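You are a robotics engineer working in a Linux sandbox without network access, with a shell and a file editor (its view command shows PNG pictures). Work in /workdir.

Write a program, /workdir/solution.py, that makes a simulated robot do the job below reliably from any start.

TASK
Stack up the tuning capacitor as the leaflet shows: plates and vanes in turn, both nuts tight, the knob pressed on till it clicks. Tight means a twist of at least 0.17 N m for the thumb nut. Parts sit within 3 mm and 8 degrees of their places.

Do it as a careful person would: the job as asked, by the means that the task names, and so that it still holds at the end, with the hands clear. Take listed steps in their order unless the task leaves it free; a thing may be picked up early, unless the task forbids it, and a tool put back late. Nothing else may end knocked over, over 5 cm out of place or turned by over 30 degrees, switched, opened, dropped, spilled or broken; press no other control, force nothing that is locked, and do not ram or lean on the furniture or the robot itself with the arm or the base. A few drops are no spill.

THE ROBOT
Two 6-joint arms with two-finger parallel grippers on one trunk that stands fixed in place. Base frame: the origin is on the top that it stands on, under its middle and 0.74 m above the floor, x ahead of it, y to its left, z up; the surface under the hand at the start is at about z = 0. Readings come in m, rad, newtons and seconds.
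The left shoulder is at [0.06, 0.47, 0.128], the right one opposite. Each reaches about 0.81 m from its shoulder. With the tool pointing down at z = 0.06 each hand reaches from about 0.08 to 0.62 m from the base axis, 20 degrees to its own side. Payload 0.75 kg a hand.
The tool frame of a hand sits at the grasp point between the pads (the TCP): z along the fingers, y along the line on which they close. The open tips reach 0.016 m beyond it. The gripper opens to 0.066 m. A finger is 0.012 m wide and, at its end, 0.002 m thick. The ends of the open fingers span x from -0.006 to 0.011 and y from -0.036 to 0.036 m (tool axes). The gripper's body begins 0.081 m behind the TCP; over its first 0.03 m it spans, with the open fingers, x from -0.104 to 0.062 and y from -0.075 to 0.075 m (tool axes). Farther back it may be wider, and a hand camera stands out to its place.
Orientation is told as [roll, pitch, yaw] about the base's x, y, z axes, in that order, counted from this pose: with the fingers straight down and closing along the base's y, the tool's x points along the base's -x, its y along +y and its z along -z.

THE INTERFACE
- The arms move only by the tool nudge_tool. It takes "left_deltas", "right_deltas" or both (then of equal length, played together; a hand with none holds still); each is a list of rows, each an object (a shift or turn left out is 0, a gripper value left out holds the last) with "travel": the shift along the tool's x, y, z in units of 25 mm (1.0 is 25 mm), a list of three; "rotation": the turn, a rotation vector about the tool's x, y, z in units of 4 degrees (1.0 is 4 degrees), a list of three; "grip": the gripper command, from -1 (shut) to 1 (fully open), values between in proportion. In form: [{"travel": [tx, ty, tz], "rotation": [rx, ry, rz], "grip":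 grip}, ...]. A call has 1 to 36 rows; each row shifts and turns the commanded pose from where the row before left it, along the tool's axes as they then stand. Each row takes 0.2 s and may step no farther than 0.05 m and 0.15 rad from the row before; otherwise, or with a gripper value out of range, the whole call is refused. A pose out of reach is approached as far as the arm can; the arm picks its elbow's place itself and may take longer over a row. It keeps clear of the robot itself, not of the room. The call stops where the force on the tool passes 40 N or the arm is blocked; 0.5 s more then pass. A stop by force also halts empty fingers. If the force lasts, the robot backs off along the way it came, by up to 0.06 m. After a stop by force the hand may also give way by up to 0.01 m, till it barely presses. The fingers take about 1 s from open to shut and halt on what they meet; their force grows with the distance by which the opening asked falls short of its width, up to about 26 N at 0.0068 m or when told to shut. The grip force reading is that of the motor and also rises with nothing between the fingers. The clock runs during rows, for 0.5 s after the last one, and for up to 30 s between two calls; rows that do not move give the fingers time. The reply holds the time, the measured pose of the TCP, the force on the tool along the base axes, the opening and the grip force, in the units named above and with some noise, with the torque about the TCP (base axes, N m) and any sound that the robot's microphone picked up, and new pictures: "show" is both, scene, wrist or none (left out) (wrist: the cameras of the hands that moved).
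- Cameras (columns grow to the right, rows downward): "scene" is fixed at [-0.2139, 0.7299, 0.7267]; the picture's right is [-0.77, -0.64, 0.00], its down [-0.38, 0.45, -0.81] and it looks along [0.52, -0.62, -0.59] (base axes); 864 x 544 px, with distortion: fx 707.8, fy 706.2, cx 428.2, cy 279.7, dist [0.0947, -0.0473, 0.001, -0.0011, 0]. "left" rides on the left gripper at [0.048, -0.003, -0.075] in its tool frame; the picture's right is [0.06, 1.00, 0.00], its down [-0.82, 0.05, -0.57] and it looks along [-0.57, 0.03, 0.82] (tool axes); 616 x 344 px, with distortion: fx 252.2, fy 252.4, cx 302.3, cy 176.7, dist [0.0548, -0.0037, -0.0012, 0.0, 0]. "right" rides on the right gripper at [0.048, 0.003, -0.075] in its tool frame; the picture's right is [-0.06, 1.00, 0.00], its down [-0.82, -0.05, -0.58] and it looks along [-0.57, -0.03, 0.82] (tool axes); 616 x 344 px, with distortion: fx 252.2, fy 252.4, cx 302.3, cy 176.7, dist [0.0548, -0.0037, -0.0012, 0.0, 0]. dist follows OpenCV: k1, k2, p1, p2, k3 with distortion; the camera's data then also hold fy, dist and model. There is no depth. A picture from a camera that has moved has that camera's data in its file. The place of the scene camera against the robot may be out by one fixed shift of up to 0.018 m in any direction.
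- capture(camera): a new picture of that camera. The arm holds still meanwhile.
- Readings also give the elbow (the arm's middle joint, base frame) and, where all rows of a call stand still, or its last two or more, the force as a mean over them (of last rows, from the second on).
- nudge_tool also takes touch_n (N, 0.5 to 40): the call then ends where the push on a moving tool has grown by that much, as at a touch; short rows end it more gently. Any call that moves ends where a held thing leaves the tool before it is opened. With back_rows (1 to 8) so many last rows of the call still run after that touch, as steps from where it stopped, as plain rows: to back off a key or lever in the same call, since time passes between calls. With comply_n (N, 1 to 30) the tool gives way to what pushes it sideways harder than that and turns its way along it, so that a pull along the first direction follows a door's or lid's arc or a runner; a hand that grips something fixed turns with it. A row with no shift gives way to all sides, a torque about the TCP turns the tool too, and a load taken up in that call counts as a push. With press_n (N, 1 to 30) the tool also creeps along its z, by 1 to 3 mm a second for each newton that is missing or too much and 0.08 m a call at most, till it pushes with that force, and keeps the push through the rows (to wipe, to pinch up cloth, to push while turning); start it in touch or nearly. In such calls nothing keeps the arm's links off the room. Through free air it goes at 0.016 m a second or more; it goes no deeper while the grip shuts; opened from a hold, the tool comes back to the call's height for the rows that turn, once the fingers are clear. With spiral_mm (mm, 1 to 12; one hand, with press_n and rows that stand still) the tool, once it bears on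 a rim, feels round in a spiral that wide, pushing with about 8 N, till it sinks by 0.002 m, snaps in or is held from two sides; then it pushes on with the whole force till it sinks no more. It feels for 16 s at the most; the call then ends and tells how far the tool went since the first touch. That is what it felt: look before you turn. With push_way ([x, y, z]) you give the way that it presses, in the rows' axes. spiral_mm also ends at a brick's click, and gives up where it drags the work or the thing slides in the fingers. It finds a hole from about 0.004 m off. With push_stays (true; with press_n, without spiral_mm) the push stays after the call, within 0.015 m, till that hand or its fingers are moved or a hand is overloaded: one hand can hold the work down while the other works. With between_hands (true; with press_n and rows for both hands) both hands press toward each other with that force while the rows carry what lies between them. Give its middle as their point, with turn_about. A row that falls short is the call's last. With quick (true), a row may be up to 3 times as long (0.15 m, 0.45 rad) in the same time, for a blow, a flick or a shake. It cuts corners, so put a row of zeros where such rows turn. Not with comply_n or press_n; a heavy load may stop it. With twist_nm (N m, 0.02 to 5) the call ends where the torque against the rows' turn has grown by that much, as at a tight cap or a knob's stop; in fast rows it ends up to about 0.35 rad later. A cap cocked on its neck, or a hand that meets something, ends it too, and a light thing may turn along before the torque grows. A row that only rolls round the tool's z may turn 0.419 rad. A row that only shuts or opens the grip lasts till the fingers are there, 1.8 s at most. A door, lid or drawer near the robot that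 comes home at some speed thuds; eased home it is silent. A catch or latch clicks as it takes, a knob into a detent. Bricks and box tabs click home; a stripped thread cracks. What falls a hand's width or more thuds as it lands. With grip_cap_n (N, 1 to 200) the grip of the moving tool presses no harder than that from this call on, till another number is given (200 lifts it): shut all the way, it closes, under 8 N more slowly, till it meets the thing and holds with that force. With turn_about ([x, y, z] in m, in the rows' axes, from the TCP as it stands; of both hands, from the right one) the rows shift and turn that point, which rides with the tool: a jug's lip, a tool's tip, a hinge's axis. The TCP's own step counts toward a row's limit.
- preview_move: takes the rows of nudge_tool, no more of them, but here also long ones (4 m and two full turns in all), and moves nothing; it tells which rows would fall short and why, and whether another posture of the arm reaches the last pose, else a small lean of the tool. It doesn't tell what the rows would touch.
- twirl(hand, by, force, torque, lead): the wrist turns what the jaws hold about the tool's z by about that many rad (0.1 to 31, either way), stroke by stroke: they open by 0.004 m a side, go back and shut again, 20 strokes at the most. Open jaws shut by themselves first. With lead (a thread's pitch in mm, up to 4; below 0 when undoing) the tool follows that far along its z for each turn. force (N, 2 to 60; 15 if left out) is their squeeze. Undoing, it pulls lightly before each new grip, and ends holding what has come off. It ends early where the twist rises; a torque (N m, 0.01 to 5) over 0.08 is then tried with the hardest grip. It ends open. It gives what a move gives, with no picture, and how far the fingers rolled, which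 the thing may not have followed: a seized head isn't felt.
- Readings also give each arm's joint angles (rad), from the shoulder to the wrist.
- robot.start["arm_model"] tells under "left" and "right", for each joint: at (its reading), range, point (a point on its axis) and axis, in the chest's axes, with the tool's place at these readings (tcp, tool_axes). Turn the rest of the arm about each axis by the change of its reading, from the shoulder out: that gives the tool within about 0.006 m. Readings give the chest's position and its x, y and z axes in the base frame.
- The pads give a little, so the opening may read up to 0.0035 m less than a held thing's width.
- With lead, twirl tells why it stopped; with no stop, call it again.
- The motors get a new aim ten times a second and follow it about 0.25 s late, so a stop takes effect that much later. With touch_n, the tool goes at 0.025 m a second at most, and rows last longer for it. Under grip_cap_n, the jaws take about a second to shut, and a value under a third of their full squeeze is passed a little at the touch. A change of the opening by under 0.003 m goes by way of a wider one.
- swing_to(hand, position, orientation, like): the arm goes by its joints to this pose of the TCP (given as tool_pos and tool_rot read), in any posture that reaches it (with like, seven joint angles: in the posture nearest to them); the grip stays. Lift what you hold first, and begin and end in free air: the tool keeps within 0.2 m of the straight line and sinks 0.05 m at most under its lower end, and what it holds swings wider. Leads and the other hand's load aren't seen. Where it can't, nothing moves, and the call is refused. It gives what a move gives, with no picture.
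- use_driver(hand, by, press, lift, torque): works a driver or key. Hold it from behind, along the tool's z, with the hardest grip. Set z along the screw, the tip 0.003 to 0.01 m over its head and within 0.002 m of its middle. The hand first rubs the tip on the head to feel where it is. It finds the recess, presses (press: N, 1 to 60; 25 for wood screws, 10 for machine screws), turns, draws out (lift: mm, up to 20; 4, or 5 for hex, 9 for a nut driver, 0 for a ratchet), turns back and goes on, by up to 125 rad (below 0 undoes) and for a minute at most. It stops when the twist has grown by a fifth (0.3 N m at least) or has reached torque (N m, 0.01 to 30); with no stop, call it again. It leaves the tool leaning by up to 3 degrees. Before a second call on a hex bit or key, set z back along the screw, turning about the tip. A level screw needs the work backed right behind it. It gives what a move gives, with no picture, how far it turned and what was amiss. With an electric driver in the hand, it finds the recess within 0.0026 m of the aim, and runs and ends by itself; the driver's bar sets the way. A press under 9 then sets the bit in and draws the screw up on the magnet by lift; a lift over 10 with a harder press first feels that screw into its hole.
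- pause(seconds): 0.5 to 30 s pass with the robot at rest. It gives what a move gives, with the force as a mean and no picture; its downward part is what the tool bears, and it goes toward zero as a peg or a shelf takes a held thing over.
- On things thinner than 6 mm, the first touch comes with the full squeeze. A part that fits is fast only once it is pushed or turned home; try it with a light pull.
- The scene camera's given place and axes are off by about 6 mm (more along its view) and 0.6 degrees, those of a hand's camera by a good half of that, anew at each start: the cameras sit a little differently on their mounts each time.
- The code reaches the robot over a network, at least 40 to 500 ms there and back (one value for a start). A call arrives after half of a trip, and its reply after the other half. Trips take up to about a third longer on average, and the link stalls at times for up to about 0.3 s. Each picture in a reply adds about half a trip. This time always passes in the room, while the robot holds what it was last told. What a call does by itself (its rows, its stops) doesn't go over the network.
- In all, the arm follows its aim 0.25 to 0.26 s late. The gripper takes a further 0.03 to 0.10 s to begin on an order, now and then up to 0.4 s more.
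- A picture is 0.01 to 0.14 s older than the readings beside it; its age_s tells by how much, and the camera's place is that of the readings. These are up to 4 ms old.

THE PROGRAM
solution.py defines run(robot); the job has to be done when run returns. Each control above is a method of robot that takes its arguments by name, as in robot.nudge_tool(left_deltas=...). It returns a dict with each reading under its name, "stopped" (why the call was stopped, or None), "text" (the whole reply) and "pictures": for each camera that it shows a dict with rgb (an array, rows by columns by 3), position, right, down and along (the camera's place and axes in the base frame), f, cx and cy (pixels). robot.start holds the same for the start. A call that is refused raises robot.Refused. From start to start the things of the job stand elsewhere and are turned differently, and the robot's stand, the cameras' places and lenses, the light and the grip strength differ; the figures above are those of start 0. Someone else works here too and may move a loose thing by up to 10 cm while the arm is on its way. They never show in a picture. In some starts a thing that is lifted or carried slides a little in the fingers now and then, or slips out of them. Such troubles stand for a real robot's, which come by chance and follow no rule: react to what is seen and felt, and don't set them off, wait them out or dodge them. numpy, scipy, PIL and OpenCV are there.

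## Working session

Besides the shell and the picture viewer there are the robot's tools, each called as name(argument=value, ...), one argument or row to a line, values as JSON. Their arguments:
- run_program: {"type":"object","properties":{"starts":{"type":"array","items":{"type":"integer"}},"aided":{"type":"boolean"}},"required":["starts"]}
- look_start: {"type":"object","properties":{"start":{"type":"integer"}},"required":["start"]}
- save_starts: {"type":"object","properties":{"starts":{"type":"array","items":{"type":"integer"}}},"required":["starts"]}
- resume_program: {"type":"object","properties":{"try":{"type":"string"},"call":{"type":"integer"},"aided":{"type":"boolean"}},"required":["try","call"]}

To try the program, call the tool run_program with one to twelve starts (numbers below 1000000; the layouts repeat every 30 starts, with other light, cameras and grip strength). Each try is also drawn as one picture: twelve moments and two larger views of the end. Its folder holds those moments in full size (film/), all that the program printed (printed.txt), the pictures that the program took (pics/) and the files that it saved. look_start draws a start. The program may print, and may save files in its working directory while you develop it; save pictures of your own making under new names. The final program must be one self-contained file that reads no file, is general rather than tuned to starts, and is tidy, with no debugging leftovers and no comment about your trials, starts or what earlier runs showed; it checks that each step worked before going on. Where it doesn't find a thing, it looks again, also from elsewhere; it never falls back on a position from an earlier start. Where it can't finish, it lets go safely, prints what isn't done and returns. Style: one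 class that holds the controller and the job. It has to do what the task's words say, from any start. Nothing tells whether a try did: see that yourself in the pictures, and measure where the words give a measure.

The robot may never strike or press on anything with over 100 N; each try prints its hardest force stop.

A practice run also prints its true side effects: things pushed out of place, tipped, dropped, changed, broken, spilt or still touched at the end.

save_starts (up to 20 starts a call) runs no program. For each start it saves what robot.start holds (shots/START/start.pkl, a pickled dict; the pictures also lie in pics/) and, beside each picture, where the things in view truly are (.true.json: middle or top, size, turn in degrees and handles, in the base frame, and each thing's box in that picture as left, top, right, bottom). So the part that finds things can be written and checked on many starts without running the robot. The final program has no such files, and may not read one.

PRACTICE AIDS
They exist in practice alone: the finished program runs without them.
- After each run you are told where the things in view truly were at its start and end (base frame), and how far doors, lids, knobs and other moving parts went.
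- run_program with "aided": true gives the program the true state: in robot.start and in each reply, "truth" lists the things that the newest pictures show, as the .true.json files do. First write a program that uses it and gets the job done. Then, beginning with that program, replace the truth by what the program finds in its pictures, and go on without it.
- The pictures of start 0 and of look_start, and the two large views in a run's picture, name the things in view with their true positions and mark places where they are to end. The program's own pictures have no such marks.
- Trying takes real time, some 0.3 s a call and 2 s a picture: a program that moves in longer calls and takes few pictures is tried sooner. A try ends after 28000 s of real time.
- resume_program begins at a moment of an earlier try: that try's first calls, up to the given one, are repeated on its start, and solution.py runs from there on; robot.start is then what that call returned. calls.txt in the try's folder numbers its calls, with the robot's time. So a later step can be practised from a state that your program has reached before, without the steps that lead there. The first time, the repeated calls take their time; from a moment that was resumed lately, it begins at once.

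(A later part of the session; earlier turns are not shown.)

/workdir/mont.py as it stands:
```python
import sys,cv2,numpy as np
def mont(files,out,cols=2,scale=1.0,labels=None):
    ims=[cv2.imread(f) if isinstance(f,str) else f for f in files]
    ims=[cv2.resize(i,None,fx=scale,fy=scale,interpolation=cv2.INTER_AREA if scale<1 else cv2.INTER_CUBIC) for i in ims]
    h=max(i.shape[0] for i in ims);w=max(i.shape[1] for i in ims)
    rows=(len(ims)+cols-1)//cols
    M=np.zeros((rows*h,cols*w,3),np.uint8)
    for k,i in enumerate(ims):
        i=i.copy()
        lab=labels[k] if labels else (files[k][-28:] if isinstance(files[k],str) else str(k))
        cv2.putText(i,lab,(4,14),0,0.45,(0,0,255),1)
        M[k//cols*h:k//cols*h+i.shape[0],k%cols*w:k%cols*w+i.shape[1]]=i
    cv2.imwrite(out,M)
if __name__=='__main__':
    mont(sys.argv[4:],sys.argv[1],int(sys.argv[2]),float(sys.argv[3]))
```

View /workdir/tmp/m2.png

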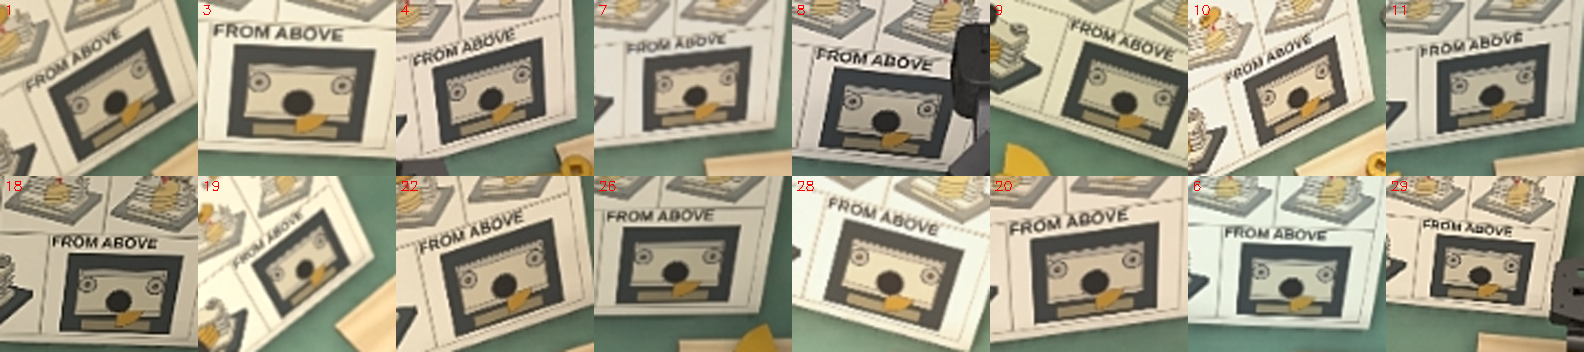

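```bash
cd /workdir; cat > kin.py <<'E'
import numpy as np
from scipy.spatial.transform import Rotation as Rot
R0=np.diag([-1.,1,-1])
def rpy2R(r): return Rot.from_euler('xyz',r).as_matrix()@R0
def fk(m,q,chest):
    R=np.eye(3);t=np.zeros(3)
    for i in range(7):
        if i==2: continue
        a=np.array(m['axis'][i]);a=a/np.linalg.norm(a);p=np.array(m['point'][i])
        Q=Rot.from_rotvec(a*(q[i]-m['at'][i])).as_matrix()
        t=t+R@(p-Q@p);R=R@Q
    return R@np.array(m['tcp'])+t+chest,R@np.array(m['tool_axes']).T
E
python3 - <<'E'
import pickle,numpy as np
from kin import *
L=pickle.load(open('runs/003_start3/log.pkl','rb'))
M=L[0]['arm_model']
for h in('left','right'):
    p,R=fk(M[h],np.zeros(7),np.zeros(3));print(h,p.round(4),R.round(3))
    m=M[h];P=np.array(m['point'])
    print([np.linalg.norm(P[i+1]-P[i]).round(4) for i in range(6)],np.linalg.norm(np.array(m['tcp'])-P[5]))
for r in L[:18]:
  for h in('right',):
    p,R=fk(M[h],r[h+'_joint angles'],np.array(r['chest position']))
    print(((p-r[h+'_tool_pos'])*1000).round(1),np.degrees(Rot.from_matrix(R@rpy2R(r[h+'_tool_rot']).T).as_rotvec()).round(2),r[h+'_joint angles'],r['chest position'])
# camera in tool frame
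for r in L:
    for c,p in r.get('pictures',{}).items():
        if c=='scene': continue
        R=rpy2R(r[c+'_tool_rot']);print(c,(R.T@(p['position']-r[c+'_tool_pos'])).round(4),(R.T@p['along']).round(3),(R.T@p['right']).round(3),p['age_s'])
for s in range(0,30,5):
    r=pickle.load(open(f'shots/{s}/start.pkl','rb'))
    for c in('left','right'):
        p=r['pictures'][c];R=rpy2R(r[c+'_tool_rot']);print(s,c,(R.T@(p['position']-r[c+'_tool_pos'])).round(4),(R.T@p['along']).round(3),(R.T@p['right']).round(3),p['f'],p['cx'],p['cy'],p['dist'],p['rgb'].shape)
E
```

```text
left [0.1195 0.47   0.7998] [[ 1.     0.001 -0.001]
 [-0.001  1.     0.   ]
 [ 0.001  0.     1.   ]]
[np.float64(0.048), np.float64(0.0), np.float64(0.3059), np.float64(0.2), np.float64(0.1), np.float64(0.1047)] 0.19976020624739055
right [ 0.1193 -0.47    0.7998] [[ 1.    -0.001 -0.001]
 [ 0.001  1.     0.   ]
 [ 0.001 -0.     1.   ]]
[np.float64(0.048), np.float64(0.0), np.float64(0.3059), np.float64(0.2), np.float64(0.1), np.float64(0.1047)] 0.19973970561708554
[-0.1 -0.1  0.2] [-0.07 -0.07 -0.05] [0.705, 0.106, 0.0, 1.475, 0.0, 1.581, 0.698] [-0.0, 0.0, 0.1281]
[ 0.1 -0.1  0.2] [-0.06 -0.06 -0.05] [0.705, 0.106, 0.0, 1.475, -0.002, 1.583, 0.698] [-0.0, 0.0, 0.1281]
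[ 0.2 -0.2  0.1] [-0.01  0.   -0.03] [0.845, 0.848, 0.0, 0.234, -0.278, 1.82, 0.747] [-0.0, 0.0, 0.1281]
[0.4 0.2 0.4] [ 0.08 -0.11 -0.01] [0.845, 0.857, 0.0, 0.216, -0.278, 1.824, 0.745] [-0.0, 0.0, 0.1281]
[ 0.7 -0.4 -0.5] [-0.07  0.07 -0.1 ] [0.846, 0.866, 0.0, 0.206, -0.279, 1.822, 0.744] [-0.0, 0.0, 0.1281]
[ 0.3  0.2 -0. ] [ 0.   -0.09  0.03] [0.658, 0.051, 0.0, 1.862, -0.265, 0.965, 0.784] [-0.0, 0.0, 0.1281]
[-0.   0.2  0.2] [-0.    0.04  0.01] [0.826, 0.223, 0.0, 1.628, -0.304, 1.063, 0.942] [-0.0, 0.0, 0.1281]
[0.2 0.2 0.7] [ 0.15 -0.07  0.  ] [0.953, 0.456, 0.0, 1.272, -0.316, 1.216, 1.03] [-0.0, 0.0, 0.1281]
[0.1 0.  0.1] [-0.06 -0.    0.03] [-0.126, -0.41, 0.0, 1.915, 0.01, 1.686, -0.124] [-0.0, 0.0, 0.1281]
[ 0.3 -0.1  0.4] [-0.15 -0.06  0.03] [-0.126, -0.412, 0.0, 1.913, 0.01, 1.686, -0.124] [-0.0, 0.0, 0.1281]
[ 0.2  0.1 -0. ] [-0.03 -0.07 -0.02] [-0.127, -0.412, 0.0, 1.913, 0.012, 1.686, -0.124] [-0.0, 0.0, 0.1281]
[0.1 0.1 0.2] [-0.04 -0.07  0.1 ] [-0.127, -0.412, 0.0, 1.911, 0.012, 1.686, -0.126] [-0.0, 0.0, 0.1281]
[-0.1 -0.1  0.2] [ 0.   -0.03  0.02] [1.011, -0.002, 0.0, 1.658, 0.023, 1.506, 1.005] [-0.0, 0.0, 0.1281]
[-0.1  0.1  0.2] [-0.01  0.05 -0.04] [1.019, 0.03, 0.0, 1.808, 0.023, 1.307, 1.009] [-0.0, 0.0, 0.1281]
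[-0.1 -0.6 -0.2] [-0.08 -0.01 -0.07] [1.407, -0.047, 0.0, 2.1, -0.419, 1.073, 1.606] [-0.0, 0.0, 0.1281]
[ 0.  -0.4 -0.1] [-0.08 -0.01 -0.07] [1.407, -0.047, 0.0, 2.1, -0.419, 1.073, 1.606] [-0.0, 0.0, 0.1281]
[-0.3  0.1  0.5] [ 0.08 -0.03  0.01] [1.408, -0.049, 0.0, 2.1, -0.419, 1.072, 1.606] [-0.0, 0.0, 0.1281]
[-0.2 -0.   0.3] [ 0.03 -0.02  0.01] [1.408, -0.049, 0.0, 2.101, -0.419, 1.072, 1.606] [-0.0, 0.0, 0.1281]
right [ 0.0472  0.0035 -0.0749] [-0.574 -0.033  0.818] [-0.058  0.998 -0.   ] 0.021
left [ 0.0481 -0.0025 -0.0751] [-0.574  0.035  0.818] [ 0.061  0.998 -0.   ] 0.036
right [ 0.0467  0.0033 -0.0747] [-0.573 -0.032  0.819] [-0.058  0.998 -0.002] 0.021
right [ 0.0469  0.0033 -0.0746] [-0.574 -0.032  0.818] [-0.058  0.998 -0.002] 0.021
right [ 0.0466  0.0028 -0.0745] [-0.573 -0.033  0.819] [-0.058  0.998 -0.001] 0.037
right [ 0.047   0.0032 -0.0745] [-0.574 -0.032  0.818] [-0.058  0.998 -0.001] 0.018
right [ 0.047   0.0032 -0.0746] [-0.572 -0.032  0.819] [-0.058  0.998 -0.001] 0.023
right [ 0.0469  0.0029 -0.0745] [-0.573 -0.031  0.819] [-0.057  0.998 -0.002] 0.034
left [ 0.0478 -0.0027 -0.0748] [-0.572  0.037  0.819] [ 0.062  0.998 -0.001] 0.028
left [ 0.0476 -0.0027 -0.0749] [-0.573  0.036  0.819] [ 0.062  0.998 -0.001] 0.047
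right [ 0.0472  0.0034 -0.075 ] [-0.574 -0.033  0.818] [-0.058  0.998  0.   ] 0.021
right [ 0.0472  0.0034 -0.0749] [-0.573 -0.034  0.819] [-0.059  0.998  0.   ] 0.018
right [ 0.0471  0.0033 -0.0747] [-0.574 -0.033  0.818] [-0.058  0.998 -0.001] 0.043
0 left [ 0.0478 -0.0034 -0.075 ] [-0.573  0.034  0.819] [0.061 0.998 0.001] 252.2 302.3 176.7 [ 0.0548 -0.0037 -0.0012  0.      0.    ] (344, 616, 3)
0 right [ 0.0486  0.0022 -0.075 ] [-0.574 -0.035  0.818] [-0.06   0.998  0.001] 252.2 302.3 176.7 [ 0.0548 -0.0037 -0.0012  0.      0.    ] (344, 616, 3)
5 left [ 0.0477 -0.003  -0.0747] [-0.574  0.032  0.818] [0.059 0.998 0.002] 252.2 302.3 176.7 [ 0.0548 -0.0037 -0.0012  0.      0.    ] (344, 616, 3)
5 right [ 0.0482  0.0024 -0.0748] [-0.574 -0.037  0.818] [-0.062  0.998  0.001] 252.2 302.3 176.7 [ 0.0548 -0.0037 -0.0012  0.      0.    ] (344, 616, 3)
10 left [ 0.048  -0.0036 -0.0749] [-0.575  0.035  0.818] [0.062 0.998 0.   ] 252.2 302.3 176.7 [ 0.0548 -0.0037 -0.0012  0.      0.    ] (344, 616, 3)
10 right [ 0.0483  0.002  -0.0751] [-0.575 -0.032  0.818] [-0.057  0.998 -0.001] 252.2 302.3 176.7 [ 0.0548 -0.0037 -0.0012  0.      0.    ] (344, 616, 3)
15 left [ 0.0481 -0.0027 -0.075 ] [-0.573  0.033  0.819] [0.06  0.998 0.001] 252.2 302.3 176.7 [ 0.0548 -0.0037 -0.0012  0.      0.    ] (344, 616, 3)
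15 right [ 0.0486  0.0035 -0.0748] [-0.573 -0.035  0.819] [-0.06   0.998  0.001] 252.2 302.3 176.7 [ 0.0548 -0.0037 -0.0012  0.      0.    ] (344, 616, 3)
20 left [ 0.048  -0.0033 -0.075 ] [-0.574  0.032  0.818] [0.057 0.998 0.001] 252.2 302.3 176.7 [ 0.0548 -0.0037 -0.0012  0.      0.    ] (344, 616, 3)
20 right [ 0.0483  0.002  -0.0747] [-0.574 -0.036  0.818] [-0.061  0.998  0.001] 252.2 302.3 176.7 [ 0.0548 -0.0037 -0.0012  0.      0.    ] (344, 616, 3)
25 left [ 0.0483 -0.0026 -0.0752] [-0.572  0.033  0.819] [0.058 0.998 0.   ] 252.2 302.3 176.7 [ 0.0548 -0.0037 -0.0012  0.      0.    ] (344, 616, 3)
25 right [ 0.0479  0.0037 -0.075 ] [-0.572 -0.035  0.819] [-0.061  0.998 -0.   ] 252.2 302.3 176.7 [ 0.0548 -0.0037 -0.0012  0.      0.    ] (344, 616, 3)
```

```bash
cd /workdir; mkdir -p exp; cat > exp/core.py <<'E'
import numpy as np, pickle
from scipy.spatial.transform import Rotation as Rot
DOWN=np.diag([-1.,1,-1])
def rpy2R(r): return Rot.from_euler('xyz',r).as_matrix()@DOWN
def R2rpy(R): return Rot.from_matrix(R@DOWN).as_euler('xyz')
def Rz(a): c,s=np.cos(a),np.sin(a); return np.array([[c,-s,0],[s,c,0],[0,0,1.]])
def Ry(a): c,s=np.cos(a),np.sin(a); return np.array([[c,0,s],[0,1.,0],[-s,0,c]])
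def Rx(a): c,s=np.cos(a),np.sin(a); return np.array([[1.,0,0],[0,c,-s],[0,s,c]])
SH={'left':np.array([0.06,0.47,0.128]),'right':np.array([0.06,-0.47,0.128])}
SG={'left':np.array([-1,1,1,-1,1,-1.]),'right':np.ones(6)}
UP=np.array([0.05955,0,0.3]);L2=0.3;L3=0.19975
def fk(h,q):
    A=Rz(q[0])@Ry(q[1]);B=A@Ry(q[2]);R=B@Rz(q[3])@Ry(q[4])@Rz(q[5])
    return SH[h]+A@UP+B[:,2]*L2+R[:,2]*L3,R
def ik(h,p,R):
    w=p-L3*R[:,2]-SH[h];q1=np.arctan2(w[1],w[0]);r=np.hypot(w[0],w[1]);d=np.hypot(r,w[2]);L1=np.linalg.norm(UP);de=np.arctan2(UP[0],UP[2])
    c=(d*d-L1*L1-L2*L2)/(2*L1*L2)
    if abs(c)>1: return None
    e=np.arccos(c);q2=np.arctan2(r,w[2])-np.arctan2(L2*np.sin(e),L1+L2*c)-de;q3=e+de
    W=(Rz(q1)@Ry(q2+q3)).T@R
    return np.array([q1,q2,q3,np.arctan2(W[1,2],W[0,2]),np.arccos(np.clip(W[2,2],-1,1)),np.arctan2(W[2,1],-W[2,0])])
def jac(h,q):
    p,R=fk(h,q);J=np.zeros((6,6))
    for i in range(6):
        d=np.zeros(6);d[i]=1e-6;p2,R2=fk(h,q+d);J[:3,i]=(p2-p)/1e-6;J[3:,i]=Rot.from_matrix(R2@R.T).as_rotvec()/1e-6
    return J
class A:
    def __init__(s,robot):
        s.r=robot; s.last=robot.start
        s.cmd={h:s.pose(h) for h in('left','right')}
        s.log=[dict(robot.start,tag='start')];s.tag=''
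    def pose(s,h): return np.array(s.last[h+'_tool_pos']),rpy2R(s.last[h+'_tool_rot'])
    def q(s,h): return np.delete(s.last[h+'_joint angles'],2)*SG[h]
    def rec(s,r,h=None,pr=True):
        s.last=r;s.log.append(dict(r,cmd=dict(s.cmd),tag=s.tag,hand=h))
        if pr and h:
            q,Q=s.pose(h);p,R=s.cmd[h]
            print(len(s.log)-1,s.tag,h,'at',q.round(4),'err',((q-p)*1000).round(1),np.degrees(Rot.from_matrix(Q@R.T).as_rotvec()).round(1),r['stopped'],r.get(h+'_mean force',r[h+'_force']),r[h+'_wrist_torque'],r[h+'_grip_width'],r[h+'_grasp_force'],r.get('sound',''))
        return r
    def swing(s,h,p,R):
        r=s.r.swing_to(hand=h,position=list(map(float,p)),orientation=list(map(float,R2rpy(R))));s.cmd[h]=(np.array(p,float),R);return s.rec(r,h)
    def path(s,h,poses,show='none',grip=None,hold=2,pr=True,**kw):
        rows=[];p0,R0=s.cmd[h]
        for p,R in poses:
            rows.append({'travel':list(R0.T@(p-p0)/0.025),'rotation':list(Rot.from_matrix(R0.T@R).as_rotvec()/np.radians(4))});p0,R0=p,R
        rows+=[{} for _ in range(hold)]
        if grip is not None: rows[0]['grip']=grip
        r=s.r.nudge_tool(**{h+'_deltas':rows,'show':show},**kw);s.cmd[h]=(p0,R0)
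        return s.rec(r,h,pr)
    def go(s,h,p,R=None,show='none',step=0.03,**kw):
        p0,R0=s.cmd[h]; p=np.array(p,float)
        if R is None: R=R0
        if ik(h,p,R) is None: print('UNREACHABLE',p);return
        rv=Rot.from_matrix(R0.T@R).as_rotvec()
        n=max(1,int(np.ceil(max(np.linalg.norm(p-p0)/step,np.linalg.norm(rv)/0.12))))
        return s.path(h,[(p0+(p-p0)*k/n,R0@Rot.from_rotvec(rv*k/n).as_matrix()) for k in range(1,n+1)],show,**kw)
    def grip(s,h,g,**kw):
        return s.rec(s.r.nudge_tool(**{h+'_deltas':[{'grip':g},{},{}]},**kw),h)
    def cap(s,c): 
        r=s.r.capture(camera=c); s.log.append(dict(r,cmd=dict(s.cmd),tag=s.tag,hand=c));return r
    def save(s):
        for r in s.log:
            if 'pictures' in r: r['pictures']={c:{k:v for k,v in p.items() if k!='rgb'} for c,p in r['pictures'].items()}
        pickle.dump(s.log,open('log.pkl','wb'))
def view(target,yaw,pitch,dist,v=-18):
    """tool pose that puts target at dist from the camera, v degrees off the picture's middle"""
    R=Rz(yaw)@Ry(pitch)@DOWN
    a=np.radians(35+v);d=np.array([-np.sin(a),0,np.cos(a)])
    return np.array(target)-R@(np.array([0.048,0,-0.075])+dist*d),R
E
cat > exp/e2.py <<'E'
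def run(robot):
    a=A(robot);h='left'
    a.swing('right',[0.3,-0.35,0.25],DOWN);a.swing(h,[0.3,0.2,0.25],DOWN)
    a.tag='id'
    a.go(h,[0.28,0.12,0.17],Rz(-0.8)@DOWN)
    q0=ik(h,*a.cmd[h])
    for j in range(6):
        amp=[0.003,0.003,0.003,0.005,0.005,0.005][j]
        for k in list(range(1,9))+list(range(7,-9,-1))+list(range(-7,1)):
            q=q0.copy();q[j]+=amp*k;a.tag=f'id{j}'
            a.path(h,[fk(h,q)],pr=False,hold=3)
    a.tag='base'
    B=np.array([0.288,0.038,0.05])
    for yaw in(-0.12,-0.9,-1.69,-2.5):
        a.go(h,*view(B,yaw,0,0.19),show='wrist')
    a.go(h,*view(B+[0,0,0.01],-1.69,-0.6,0.16),show='wrist')
    a.go(h,*view(B+[0,0,0.04],-1.69,0,0.135,-25),show='wrist')
    a.go(h,*view(B+[0,0,0.04],-0.9,0,0.135,-25),show='wrist')
    a.tag='plate'
    P=np.array([0.137,0.285,0.005])
    a.go(h,[0.2,0.2,0.16],Rz(-0.9)@DOWN)
    a.go(h,*view(P,0.2,0.3,0.135),show='wrist')
    a.go(h,*view(P,0.2,-0.3,0.135),show='wrist')
    a.go(h,*view(P,-1.36,0.0,0.135,-10),show='wrist')
    a.go(h,*view(P,-1.36,0.0,0.1,0),show='wrist')
    a.go(h,[0.2,0.2,0.18],Rz(-0.9)@DOWN)
    a.tag='end'
    P=np.array([0.431,0.007,0.005])
    a.go(h,[0.3,0.15,0.16],Rz(-0.9)@DOWN)
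    a.go(h,*view(P,-1.5,0,0.2,0),show='wrist')
    a.go(h,[0.3,0.15,0.2],Rz(-0.9)@DOWN)
    a.go(h,[0.3,0.3,0.2],DOWN)
    h='right'
    for n,P in(('vane',[0.412,-0.149,0.015]),('knob',[0.232,-0.192,0.019]),('nut',[0.114,-0.15,0.007]),('collar',[0.147,0.006,0.005]),('nut2',[0.201,-0.338,0.011])):
        a.tag=n;y=1.2 if n!='nut2' else 0.6
        a.go(h,*view(P,y,0,0.2),show='none')
        a.go(h,*view(P,y,0,0.125,-20),show='wrist')
        a.go(h,*view(P,y,-0.5,0.125,-10),show='wrist')
        a.go(h,*view(P,y,0,0.2),show='none')
    a.save()
E
cat exp/core.py exp/e2.py > solution.py
```

```text
(no output)
```

run_program(
  starts=[3],
)

```text
start 3: the program ran to its end; ended at 405 s after 232 calls; force stops 0; side effects: none; picture: runs/005_start3/film.png
truly, at the start (base frame, m): capacitor base middle [0.288, 0.038, 0.051], turned -7.0 degrees; notched plate middle [0.181, 0.169, 0.009], turned -165.0 degrees; notched plate middle [0.137, 0.285, 0.006], turned 102.0 degrees; notched plate middle [0.388, 0.222, 0.021], turned -31.0 degrees; notched plate middle [0.459, 0.388, 0.017], turned -170.0 degrees; ceramic end plate middle [0.431, 0.007, 0.004], turned -86.0 degrees; brass vane middle [0.412, -0.149, 0.015], turned -90.0 degrees; brass vane middle [0.412, -0.293, 0.015], turned 93.0 degrees; brass vane middle [0.293, -0.094, 0.015], turned 87.0 degrees; brass vane middle [0.295, -0.305, 0.015], turned -31.0 degrees; red collar middle [0.147, 0.006, 0.005], turned 27.0 degrees; thumb nut middle [0.201, -0.338, 0.011], turned 53.0 degrees; thumb nut middle [0.114, -0.15, 0.007], turned 15.0 degrees; fluted black knob middle [0.232, -0.192, 0.019], turned 84.0 degrees; vane board middle [0.32, -0.21, 0.005], turned -90.0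 degrees; leaflet middle [0.591, 0.029, 0.133], turned -89.0 degrees
truly, at the end (base frame, m): capacitor base middle [0.288, 0.038, 0.051], turned -7.0 degrees; notched plate middle [0.181, 0.169, 0.009], turned -165.0 degrees; notched plate middle [0.137, 0.285, 0.006], turned 102.0 degrees; notched plate middle [0.388, 0.222, 0.021], turned -31.0 degrees; notched plate middle [0.459, 0.388, 0.017], turned -170.0 degrees; ceramic end plate middle [0.431, 0.007, 0.004], turned -86.0 degrees; brass vane middle [0.412, -0.149, 0.015], turned -90.0 degrees; brass vane middle [0.412, -0.293, 0.015], turned 93.0 degrees; brass vane middle [0.293, -0.094, 0.015], turned 87.0 degrees; brass vane middle [0.295, -0.305, 0.015], turned -31.0 degrees; red collar middle [0.147, 0.006, 0.005], turned 27.0 degrees; thumb nut middle [0.201, -0.338, 0.011], turned 53.0 degrees; thumb nut middle [0.114, -0.15, 0.007], turned 15.0 degrees; fluted black knob middle [0.232, -0.192, 0.019], turned 84.0 degrees; blue plug middle [0.196, -0.383, 0.007], turned -90.0 degrees; vane board middle [0.32, -0.21, 0.005], turned -90.0 degrees
0.06, -0.01, 0.04] 0.066 0.1 
217 knob right at [ 0.2304 -0.2015  0.1281] err [ 2.2  0.3 -7.2] [-1.   0.6  0.1] None [2.38, 3.15, 0.32] [0.04, -0.06, 0.03] 0.066 0.0 
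218 knob right at [ 0.2414 -0.1794  0.0638] err [ 3.7 -2.  -0.9] [-0.3  0.3  0.2] None [1.21, 0.27, 1.62] [-0.05, 0.01, 0.05] 0.066 0.1 
219 knob right at [ 0.2217 -0.2148  0.0456] err [-2.1 -1.7 -4.7] [-0.8  1.   0.1] None [1.53, 3.3, -0.8] [-0.07, 0.07, -0.03] 0.066 0.0 
220 knob right at [ 0.2264 -0.2073  0.1292] err [-1.8 -5.5 -6.1] [-0.9  0.7 -0.2] None [-1.36, -3.49, -0.63] [0.08, 0.05, 0.06] 0.066 0.2 
221 nut right at [ 0.1118 -0.1621  0.1204] err [ 1.6 -2.3 -2.9] [-0.6  0.  -0.1] None [0.11, -0.47, 1.3] [-0.07, 0.03, 0.08] 0.066 0.0 
222 nut right at [ 0.1195 -0.1364  0.0526] err [-0.2 -1.  -0.1] [-0.4  0.  -0.2] None [-0.41, 0.51, 1.29] [-0.06, 0.04, -0.08] 0.066 0.1 
223 nut right at [ 0.1087 -0.1735  0.0336] err [ 2.9 -2.4 -4.7] [-1.3  0.  -0.1] None [1.08, 2.93, -0.96] [-0.09, -0.05, 0.02] 0.066 0.1 
224 nut right at [ 0.1085 -0.1641  0.1175] err [-1.7 -4.3 -5.8] [-1.1  0.1  0.2] None [-1.11, -3.17, -0.48] [0.04, -0.04, -0.05] 0.066 0.1 
225 collar right at [ 0.1402 -0.0071  0.1126] err [-3.  -3.3 -8.7] [-1.4  0.2  0.2] None [-1.28, -4.44, -0.75] [0.07, 0.0, 0.0] 0.066 0.0 
226 collar right at [0.1491 0.0155 0.0425] err [-3.6 -5.1 -8.2] [-1.6  0.3  0.2] None [-1.08, -5.41, -0.15] [-0.08, 0.04, -0.07] 0.066 0.1 
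227 collar right at [ 0.1409 -0.0198  0.0231] err [  2.1  -4.7 -13.2] [-1.7  0.1 -0.2] None [1.37, 4.44, -1.67] [-0.05, 0.0, 0.0] 0.066 0.0 
228 collar right at [ 0.1399 -0.0086  0.1136] err [-3.3 -4.8 -7.7] [-1.2  0.2  0.2] None [-1.07, -5.42, -0.31] [0.05, -0.06, -0.07] 0.066 0.0 
229 nut2 right at [ 0.1858 -0.3048  0.1185] err [-6.6 39.1 -8.8] [-2.   1.5  4. ] stopped in row 13 (right hand): the arm was blocked (upper arm on something outside); the commanded pose is now the measured one [0.2, -1.8, -1.4] [-0.03, 0.04, 0.06] 0.066 0.0 
230 nut2 right at [ 0.2031 -0.2831  0.0531] err [-10.8  46.1  -3.6] [-1.1  0.8  4.6] None [-0.26, 0.91, 1.12] [0.0, 0.03, -0.11] 0.066 0.1 
231 nut2 right at [ 0.189  -0.3028  0.0402] err [ 6.6 48.  -2.1] [-10.1  12.1   3.5] stopped in row 5 (right hand): the arm was blocked (upper arm on something outside); the commanded pose is now the measured one [-1.0, -1.6, -2.0] [0.02, -0.03, -0.05] 0.066 0.0 
232 nut2 right at [ 0.2136 -0.2786  0.121 ] err [21.2 65.3 -6.3] [-9.6 12.1  4.2] None [-2.23, -1.89, -0.57] [0.01, -0.12, -0.04] 0.066 0.0
```

```bash
cd /workdir; ls runs/005_start3/pics/*.png | tr '\n' ' '; python3 - <<'E'
import pickle,numpy as np
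L=pickle.load(open('runs/005_start3/log.pkl','rb'))
for i in(229,230,231): print(L[i]['right_joint angles'],L[i]['right_elbow'])
E
python3 mont.py tmp/m1.png 2 1.3 $(ls runs/005_start3/pics/*left.png | sed -n 2,9p)
```

```text
runs/005_start3/pics/000_left.png runs/005_start3/pics/000_right.png runs/005_start3/pics/000_scene.png runs/005_start3/pics/231_left.png runs/005_start3/pics/233_left.png runs/005_start3/pics/234_left.png runs/005_start3/pics/235_left.png runs/005_start3/pics/236_left.png runs/005_start3/pics/237_left.png runs/005_start3/pics/238_left.png runs/005_start3/pics/241_left.png runs/005_start3/pics/242_left.png runs/005_start3/pics/243_left.png runs/005_start3/pics/244_left.png runs/005_start3/pics/247_left.png runs/005_start3/pics/252_right.png runs/005_start3/pics/253_right.png runs/005_start3/pics/256_right.png runs/005_start3/pics/258_right.png runs/005_start3/pics/261_right.png runs/005_start3/pics/262_right.png runs/005_start3/pics/265_right.png runs/005_start3/pics/266_right.png runs/005_start3/pics/270_right.png runs/005_start3/pics/271_right.png [0.922, -0.403, 0.0, 2.346, -0.002, 1.243, 0.251] [0.0226, -0.5236, 0.4264]
[0.918, -0.192, 0.0, 2.412, -0.002, 0.946, 0.237] [0.0585, -0.4678, 0.4362]
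[0.997, -0.394, 0.0, 2.663, -0.141, 0.67, 0.431] [0.0257, -0.5194, 0.4301]
```

View /workdir/tmp/m1.png

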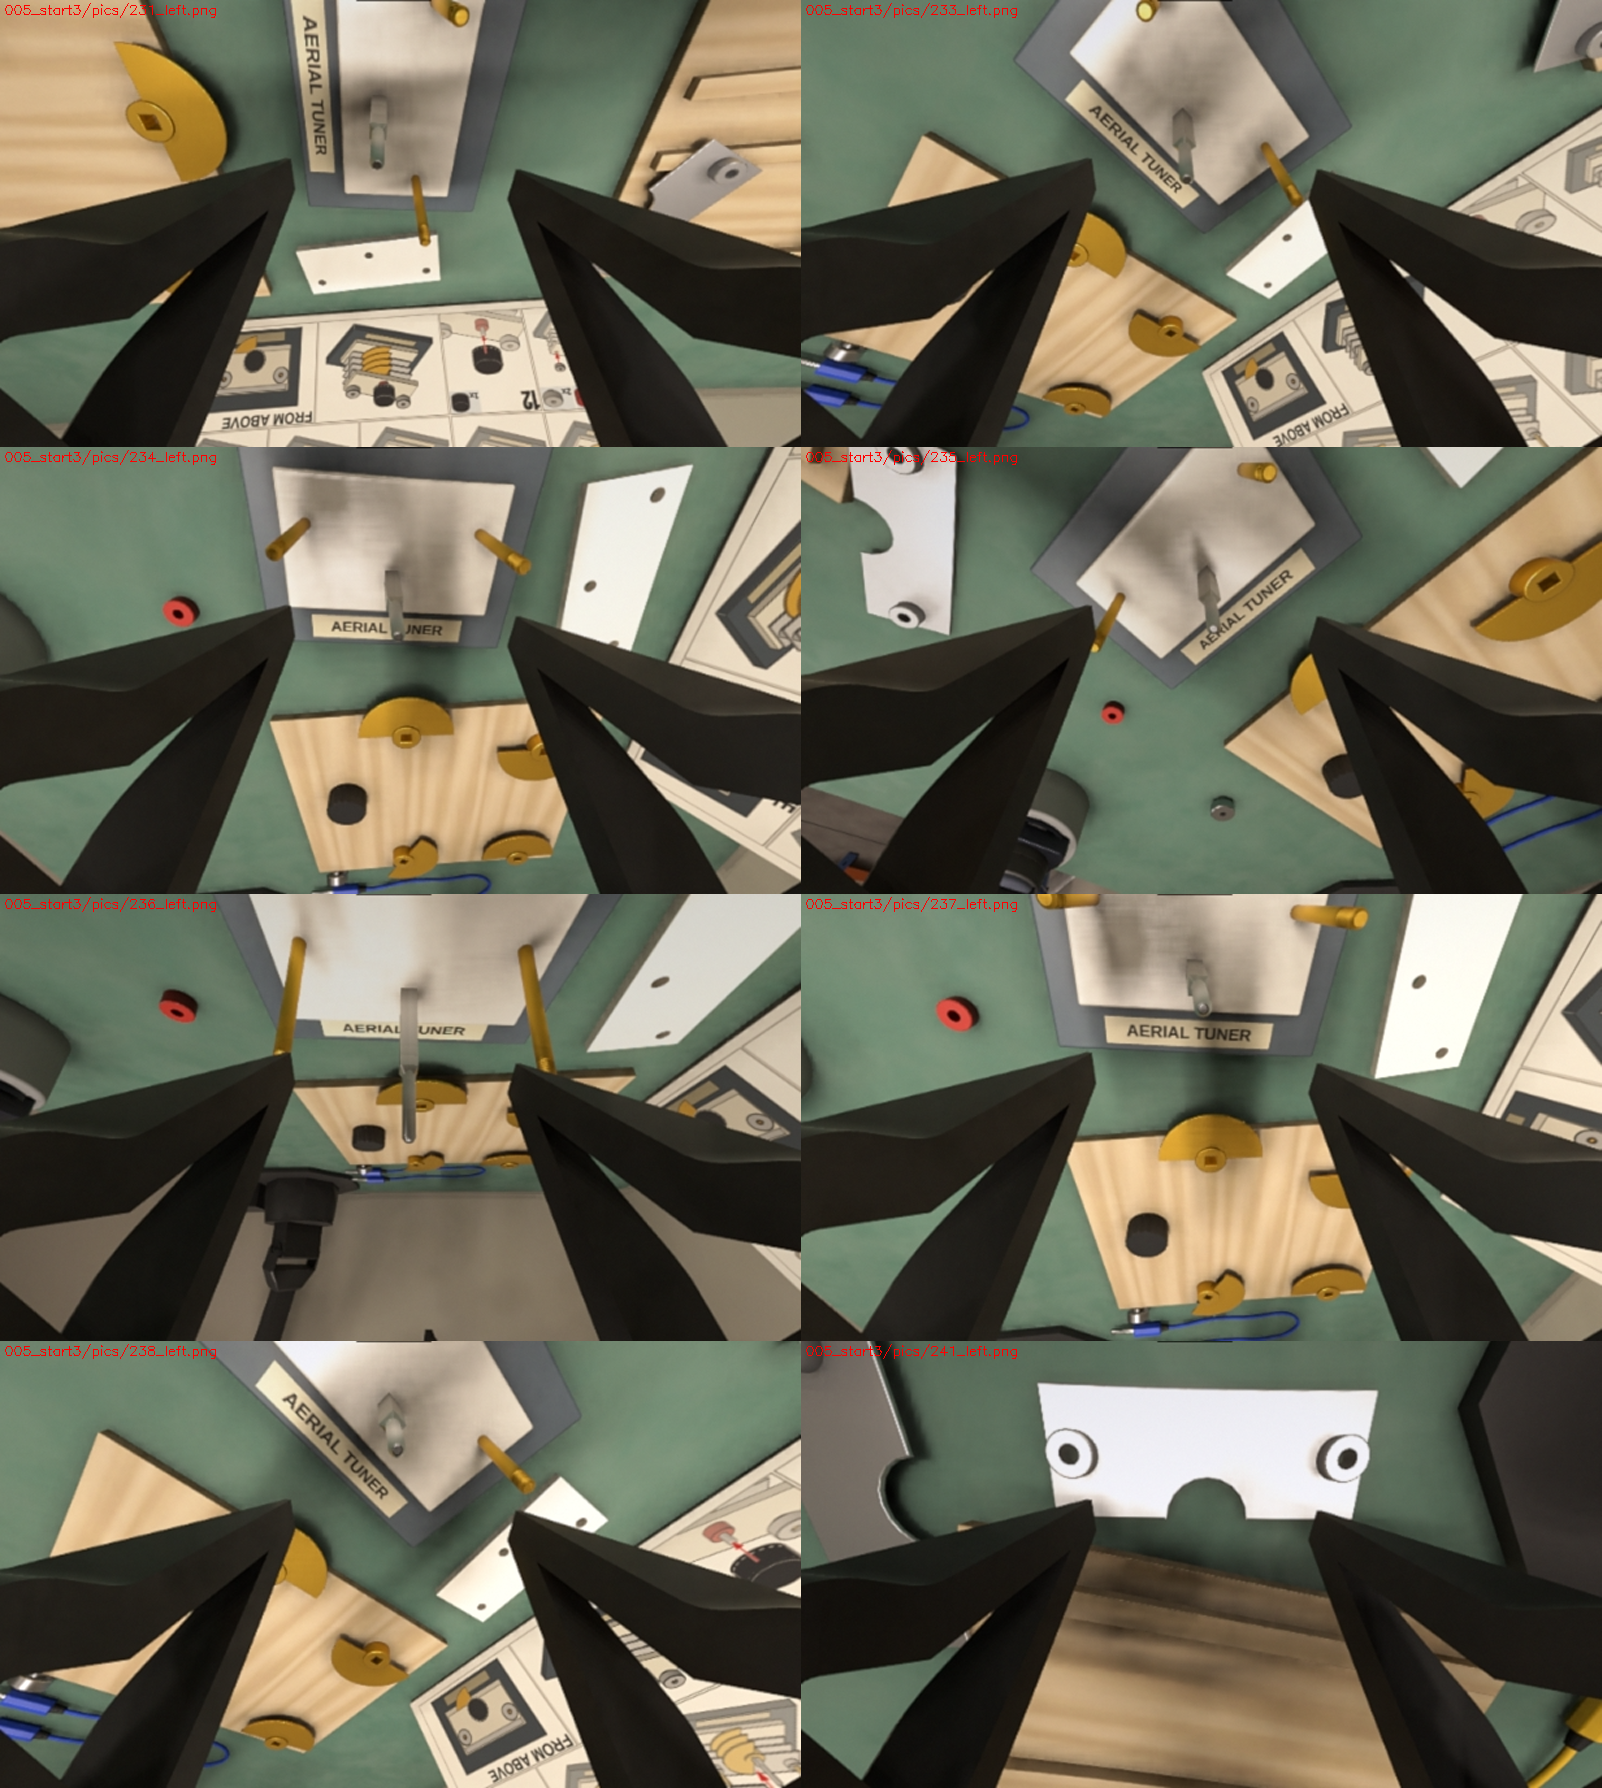

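```bash
cd /workdir; python3 - <<'E'
import cv2
from mont import mont
d='runs/005_start3/pics/'
F=['242_left','243_left','244_left','252_right','253_right','256_right','258_right','261_right','262_right','265_right','266_right','271_right']
mont([cv2.imread(d+f+'.png')[0:200,170:450] for f in F],'tmp/m1.png',3,1.9,F)
E
```

```text
(no output)
```

View /workdir/tmp/m1.png

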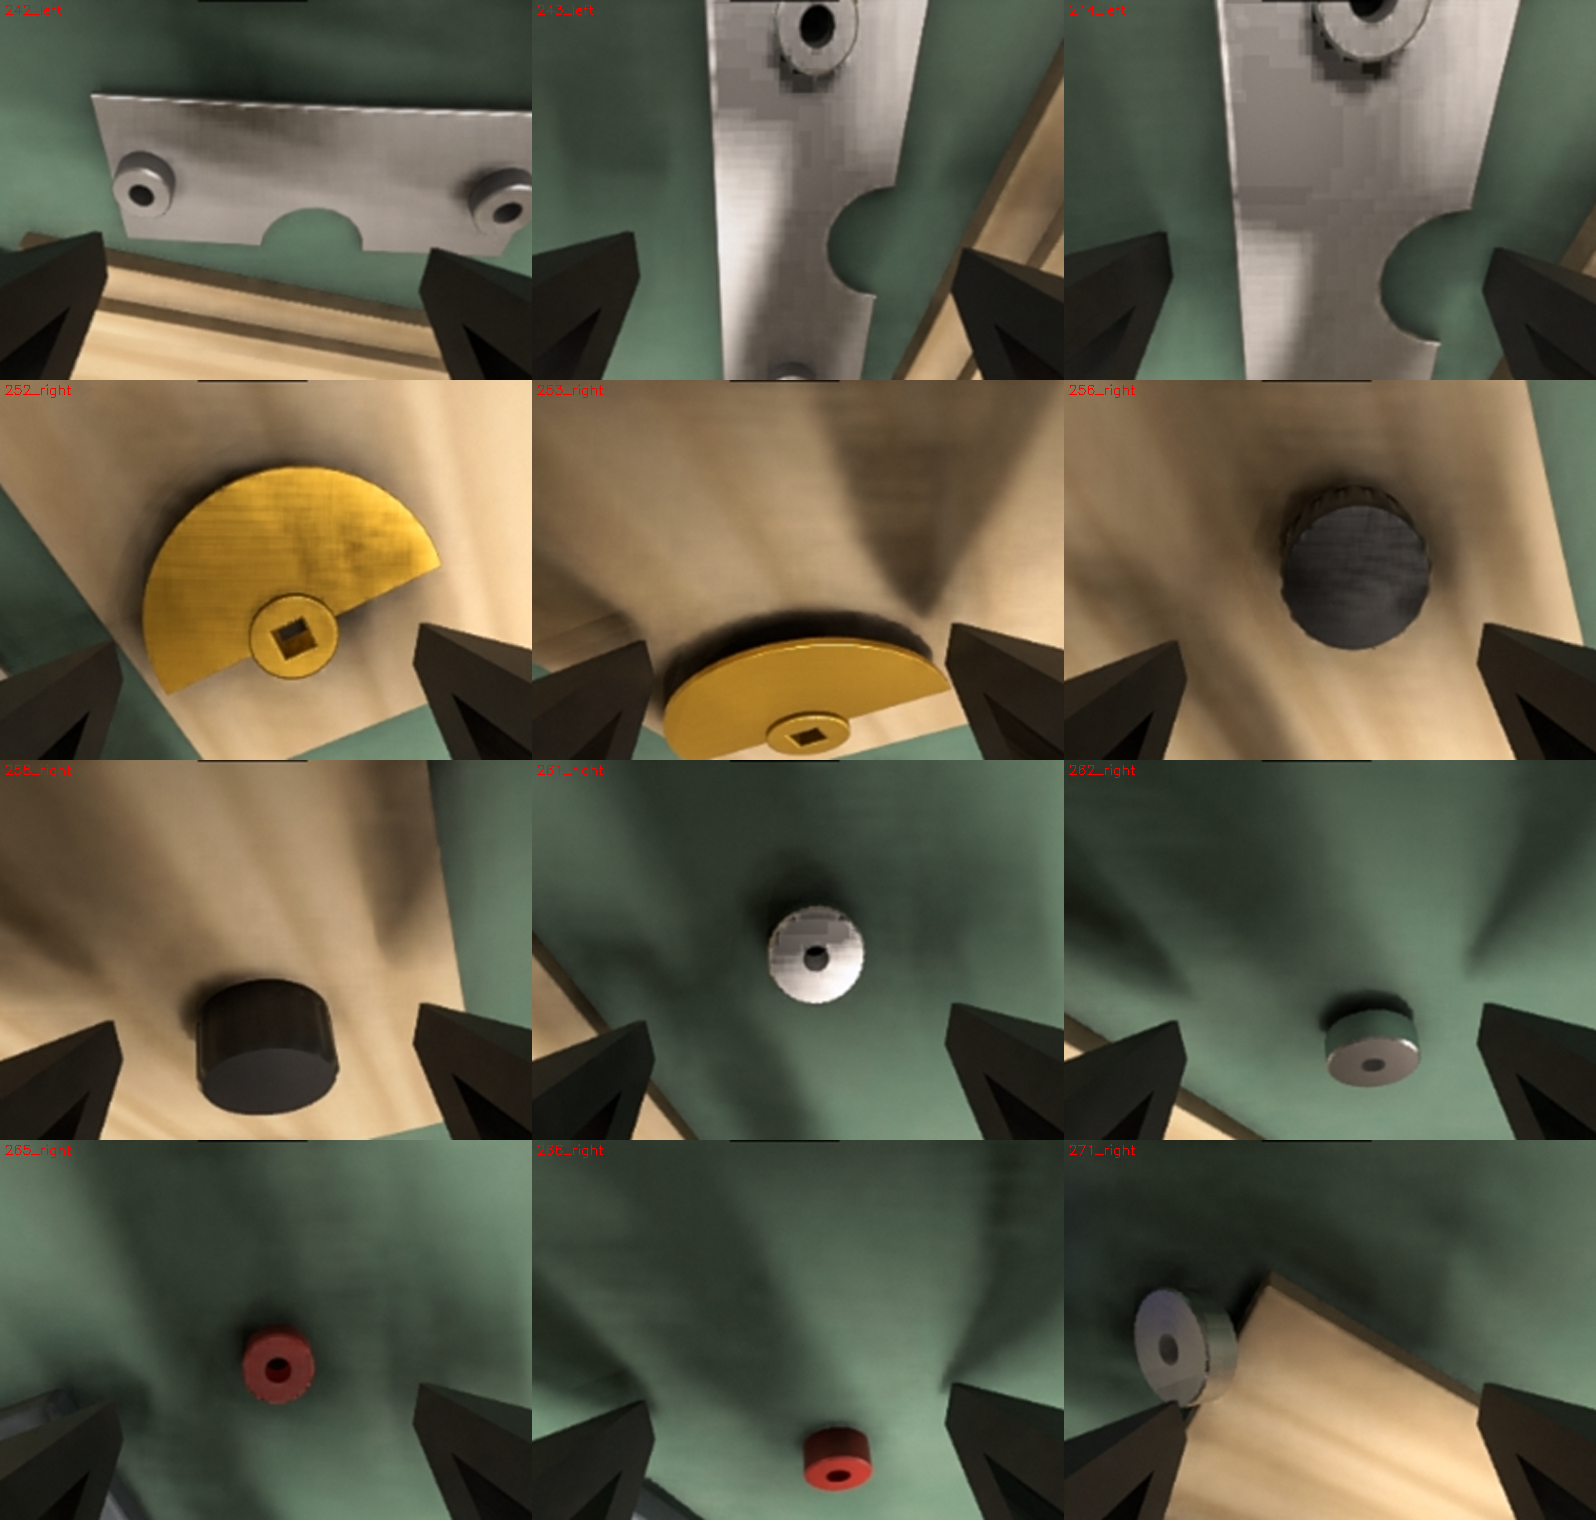

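```bash
cd /workdir; python3 - <<'E'
import pickle,numpy as np
exec(open('exp/core.py').read())
np.set_printoptions(linewidth=200,suppress=True)
L=pickle.load(open('runs/005_start3/log.pkl','rb'))
h='left'
for j in range(6):
    S=[r for r in L if r['tag']==f'id{j}']
    qc=np.array([ik(h,*r['cmd'][h]) for r in S]);qm=np.array([np.delete(r[h+'_joint angles'],2)*SG[h] for r in S])
    tau=np.array([jac(h,q).T@np.r_[r[h+'_mean force'],r[h+'_wrist_torque']] for q,r in zip(qm,S)])
    print('joint',j,'q0',qc[-1].round(3))
    print(' c',((qc[:,j]-qc[-1,j])*1000).round().astype(int))
    print(' m',((qm[:,j]-qc[-1,j])*1000).round().astype(int))
    print(' t',(tau[:,j]*100).round().astype(int))
    print(' others range',((qm.max(0)-qm.min(0))*1000).round())
E
```

```text
joint 0 q0 [-1.01   0.194  1.515 -0.     1.433 -0.21 ]
 c [  3   6   9  12  15  18  21  24  21  18  15  12   9   6   3   0  -3  -6  -9 -12 -15 -18 -21 -24 -21 -18 -15 -12  -9  -6  -3   0]
 m [  1   3   6   8  13  13  17  19  19  19  17  17  15  12  10   6   3   1  -4  -8  -9 -16 -16 -18 -18 -18 -18 -16 -13 -11  -8  -2]
 t [ -8 -19  -8  -7 -13  -1 -12 -17  -2   2   1  21  12   2  10  10  11   4  10   3  11   3  -7   2  15   0 -11   2 -10   1 -10 -20]
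 others range [37.  7.  4.  6. 13.  5.]
joint 1 q0 [-1.01   0.194  1.515 -0.     1.433 -0.21 ]
 c [  3   6   9  12  15  18  21  24  21  18  15  12   9   6   3   0  -3  -6  -9 -12 -15 -18 -21 -24 -21 -18 -15 -12  -9  -6  -3   0]
 m [14 14 15 15 17 29 29 29 29 29 31 29 29 29 29 29 26 22 22 21  8  7  7  3  3  3  3  3  3  3  3  8]
 t [-25 -24 -29 -61 -57  23  -1 -34 -29 -11  24  13  45  33  38  43  23  23  65  58  -3  22  35  37  32  -9  19  -6  -3 -20 -33  17]
 others range [ 1. 28.  4.  5. 11.  1.]
joint 2 q0 [-1.01   0.194  1.515 -0.     1.433 -0.21 ]
 c [  3   6   9  12  15  18  21  24  21  18  15  12   9   6   3   0  -3  -6  -9 -12 -15 -18 -21 -24 -21 -18 -15 -12  -9  -6  -3   0]
 m [  7   9  14  16  21  23  26  26  28  28  28  28  26  23  17  10  10   5   3   2   2  -5  -9 -11 -11 -11 -11  -9  -9  -7  -7   2]
 t [ -38  -91 -102  -97  -96  -68  -84  -92  -54   73   47   22   93  145  150  163  131  135  143  143  161  166  174  135  101  -61  -56  -37  -71  -13  -69 -112]
 others range [ 2.  6. 39.  5. 13.  0.]
joint 3 q0 [-1.01   0.194  1.515 -0.     1.433 -0.21 ]
 c [  5  10  15  20  25  30  35  40  35  30  25  20  15  10   5   0  -5 -10 -15 -20 -25 -30 -35 -40 -35 -30 -25 -20 -15 -10  -5   0]
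 m [  0  10  10  19  19  28  33  33  33  33  26  26  14  14   3   3  -7  -7 -17 -17 -19 -30 -30 -40 -35 -35 -30 -23 -17 -12 -12  -2]
 t [ -8   4  -3  -3  -7  -7  -2  -8   4   7  -2   1   0   0   3   6  -6  -1  -5   6   5  10   7   5   1 -13  -7  -2   6   2   0   2]
 others range [ 0.  0.  5. 73.  7.  0.]
joint 4 q0 [-1.01   0.194  1.515 -0.     1.433 -0.21 ]
 c [  5  10  15  20  25  30  35  40  35  30  25  20  15  10   5   0  -5 -10 -15 -20 -25 -30 -35 -40 -35 -30 -25 -20 -15 -10  -5   0]
 m [  3  12  12  21  21  21  28  42  35  35  24  24  17  17   9   0   0  -7  -7 -18 -18 -23 -28 -33 -33 -33 -25 -25 -18 -18  -4  -2]
 t [ -5  -4 -11   8 -51 -59 -27  23   3  29  12   3 -11  53  16  -2  54 -14  34 -10  -4   5  14  33  37  -7 -13 -48 -28 -26  49  -2]
 others range [ 0.  0.  2.  5. 75.  0.]
joint 5 q0 [-1.01   0.194  1.515 -0.     1.433 -0.21 ]
 c [  5  10  15  20  25  30  35  40  35  30  25  20  15  10   5   0  -5 -10 -15 -20 -25 -30 -35 -40 -35 -30 -25 -20 -15 -10  -5   0]
 m [  2   8   8  11  18  22  35  35  35  35  35  34  23  23  11   6   2   2  -8  -8 -19 -19 -29 -29 -31 -31 -26 -26 -20 -17  -6  -6]
 t [-1 -5 -6 -6 -5 -4 -1  0  1 -5  4  5  7  3  5  4 11  8  8  5  6  8  5  7  5  0 -3 -6 -5 -5 -7 -3]
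 others range [ 2.  1.  2.  5.  9. 66.]
```

```bash
cd /workdir
python3 - <<'E'
import cv2
from mont import mont
d='runs/005_start3/pics/'
def c(f,x,y,w=90,h=70): return cv2.imread(d+f+'.png')[y:y+h,x:x+w]
mont([c('237_left',360,0),c('237_left',265,40),c('236_left',270,125),c('238_left',340,60),c('234_left',335,45),c('235_left',310,0)],'tmp/m1.png',3,6)
E
```

```text
(no output)
```

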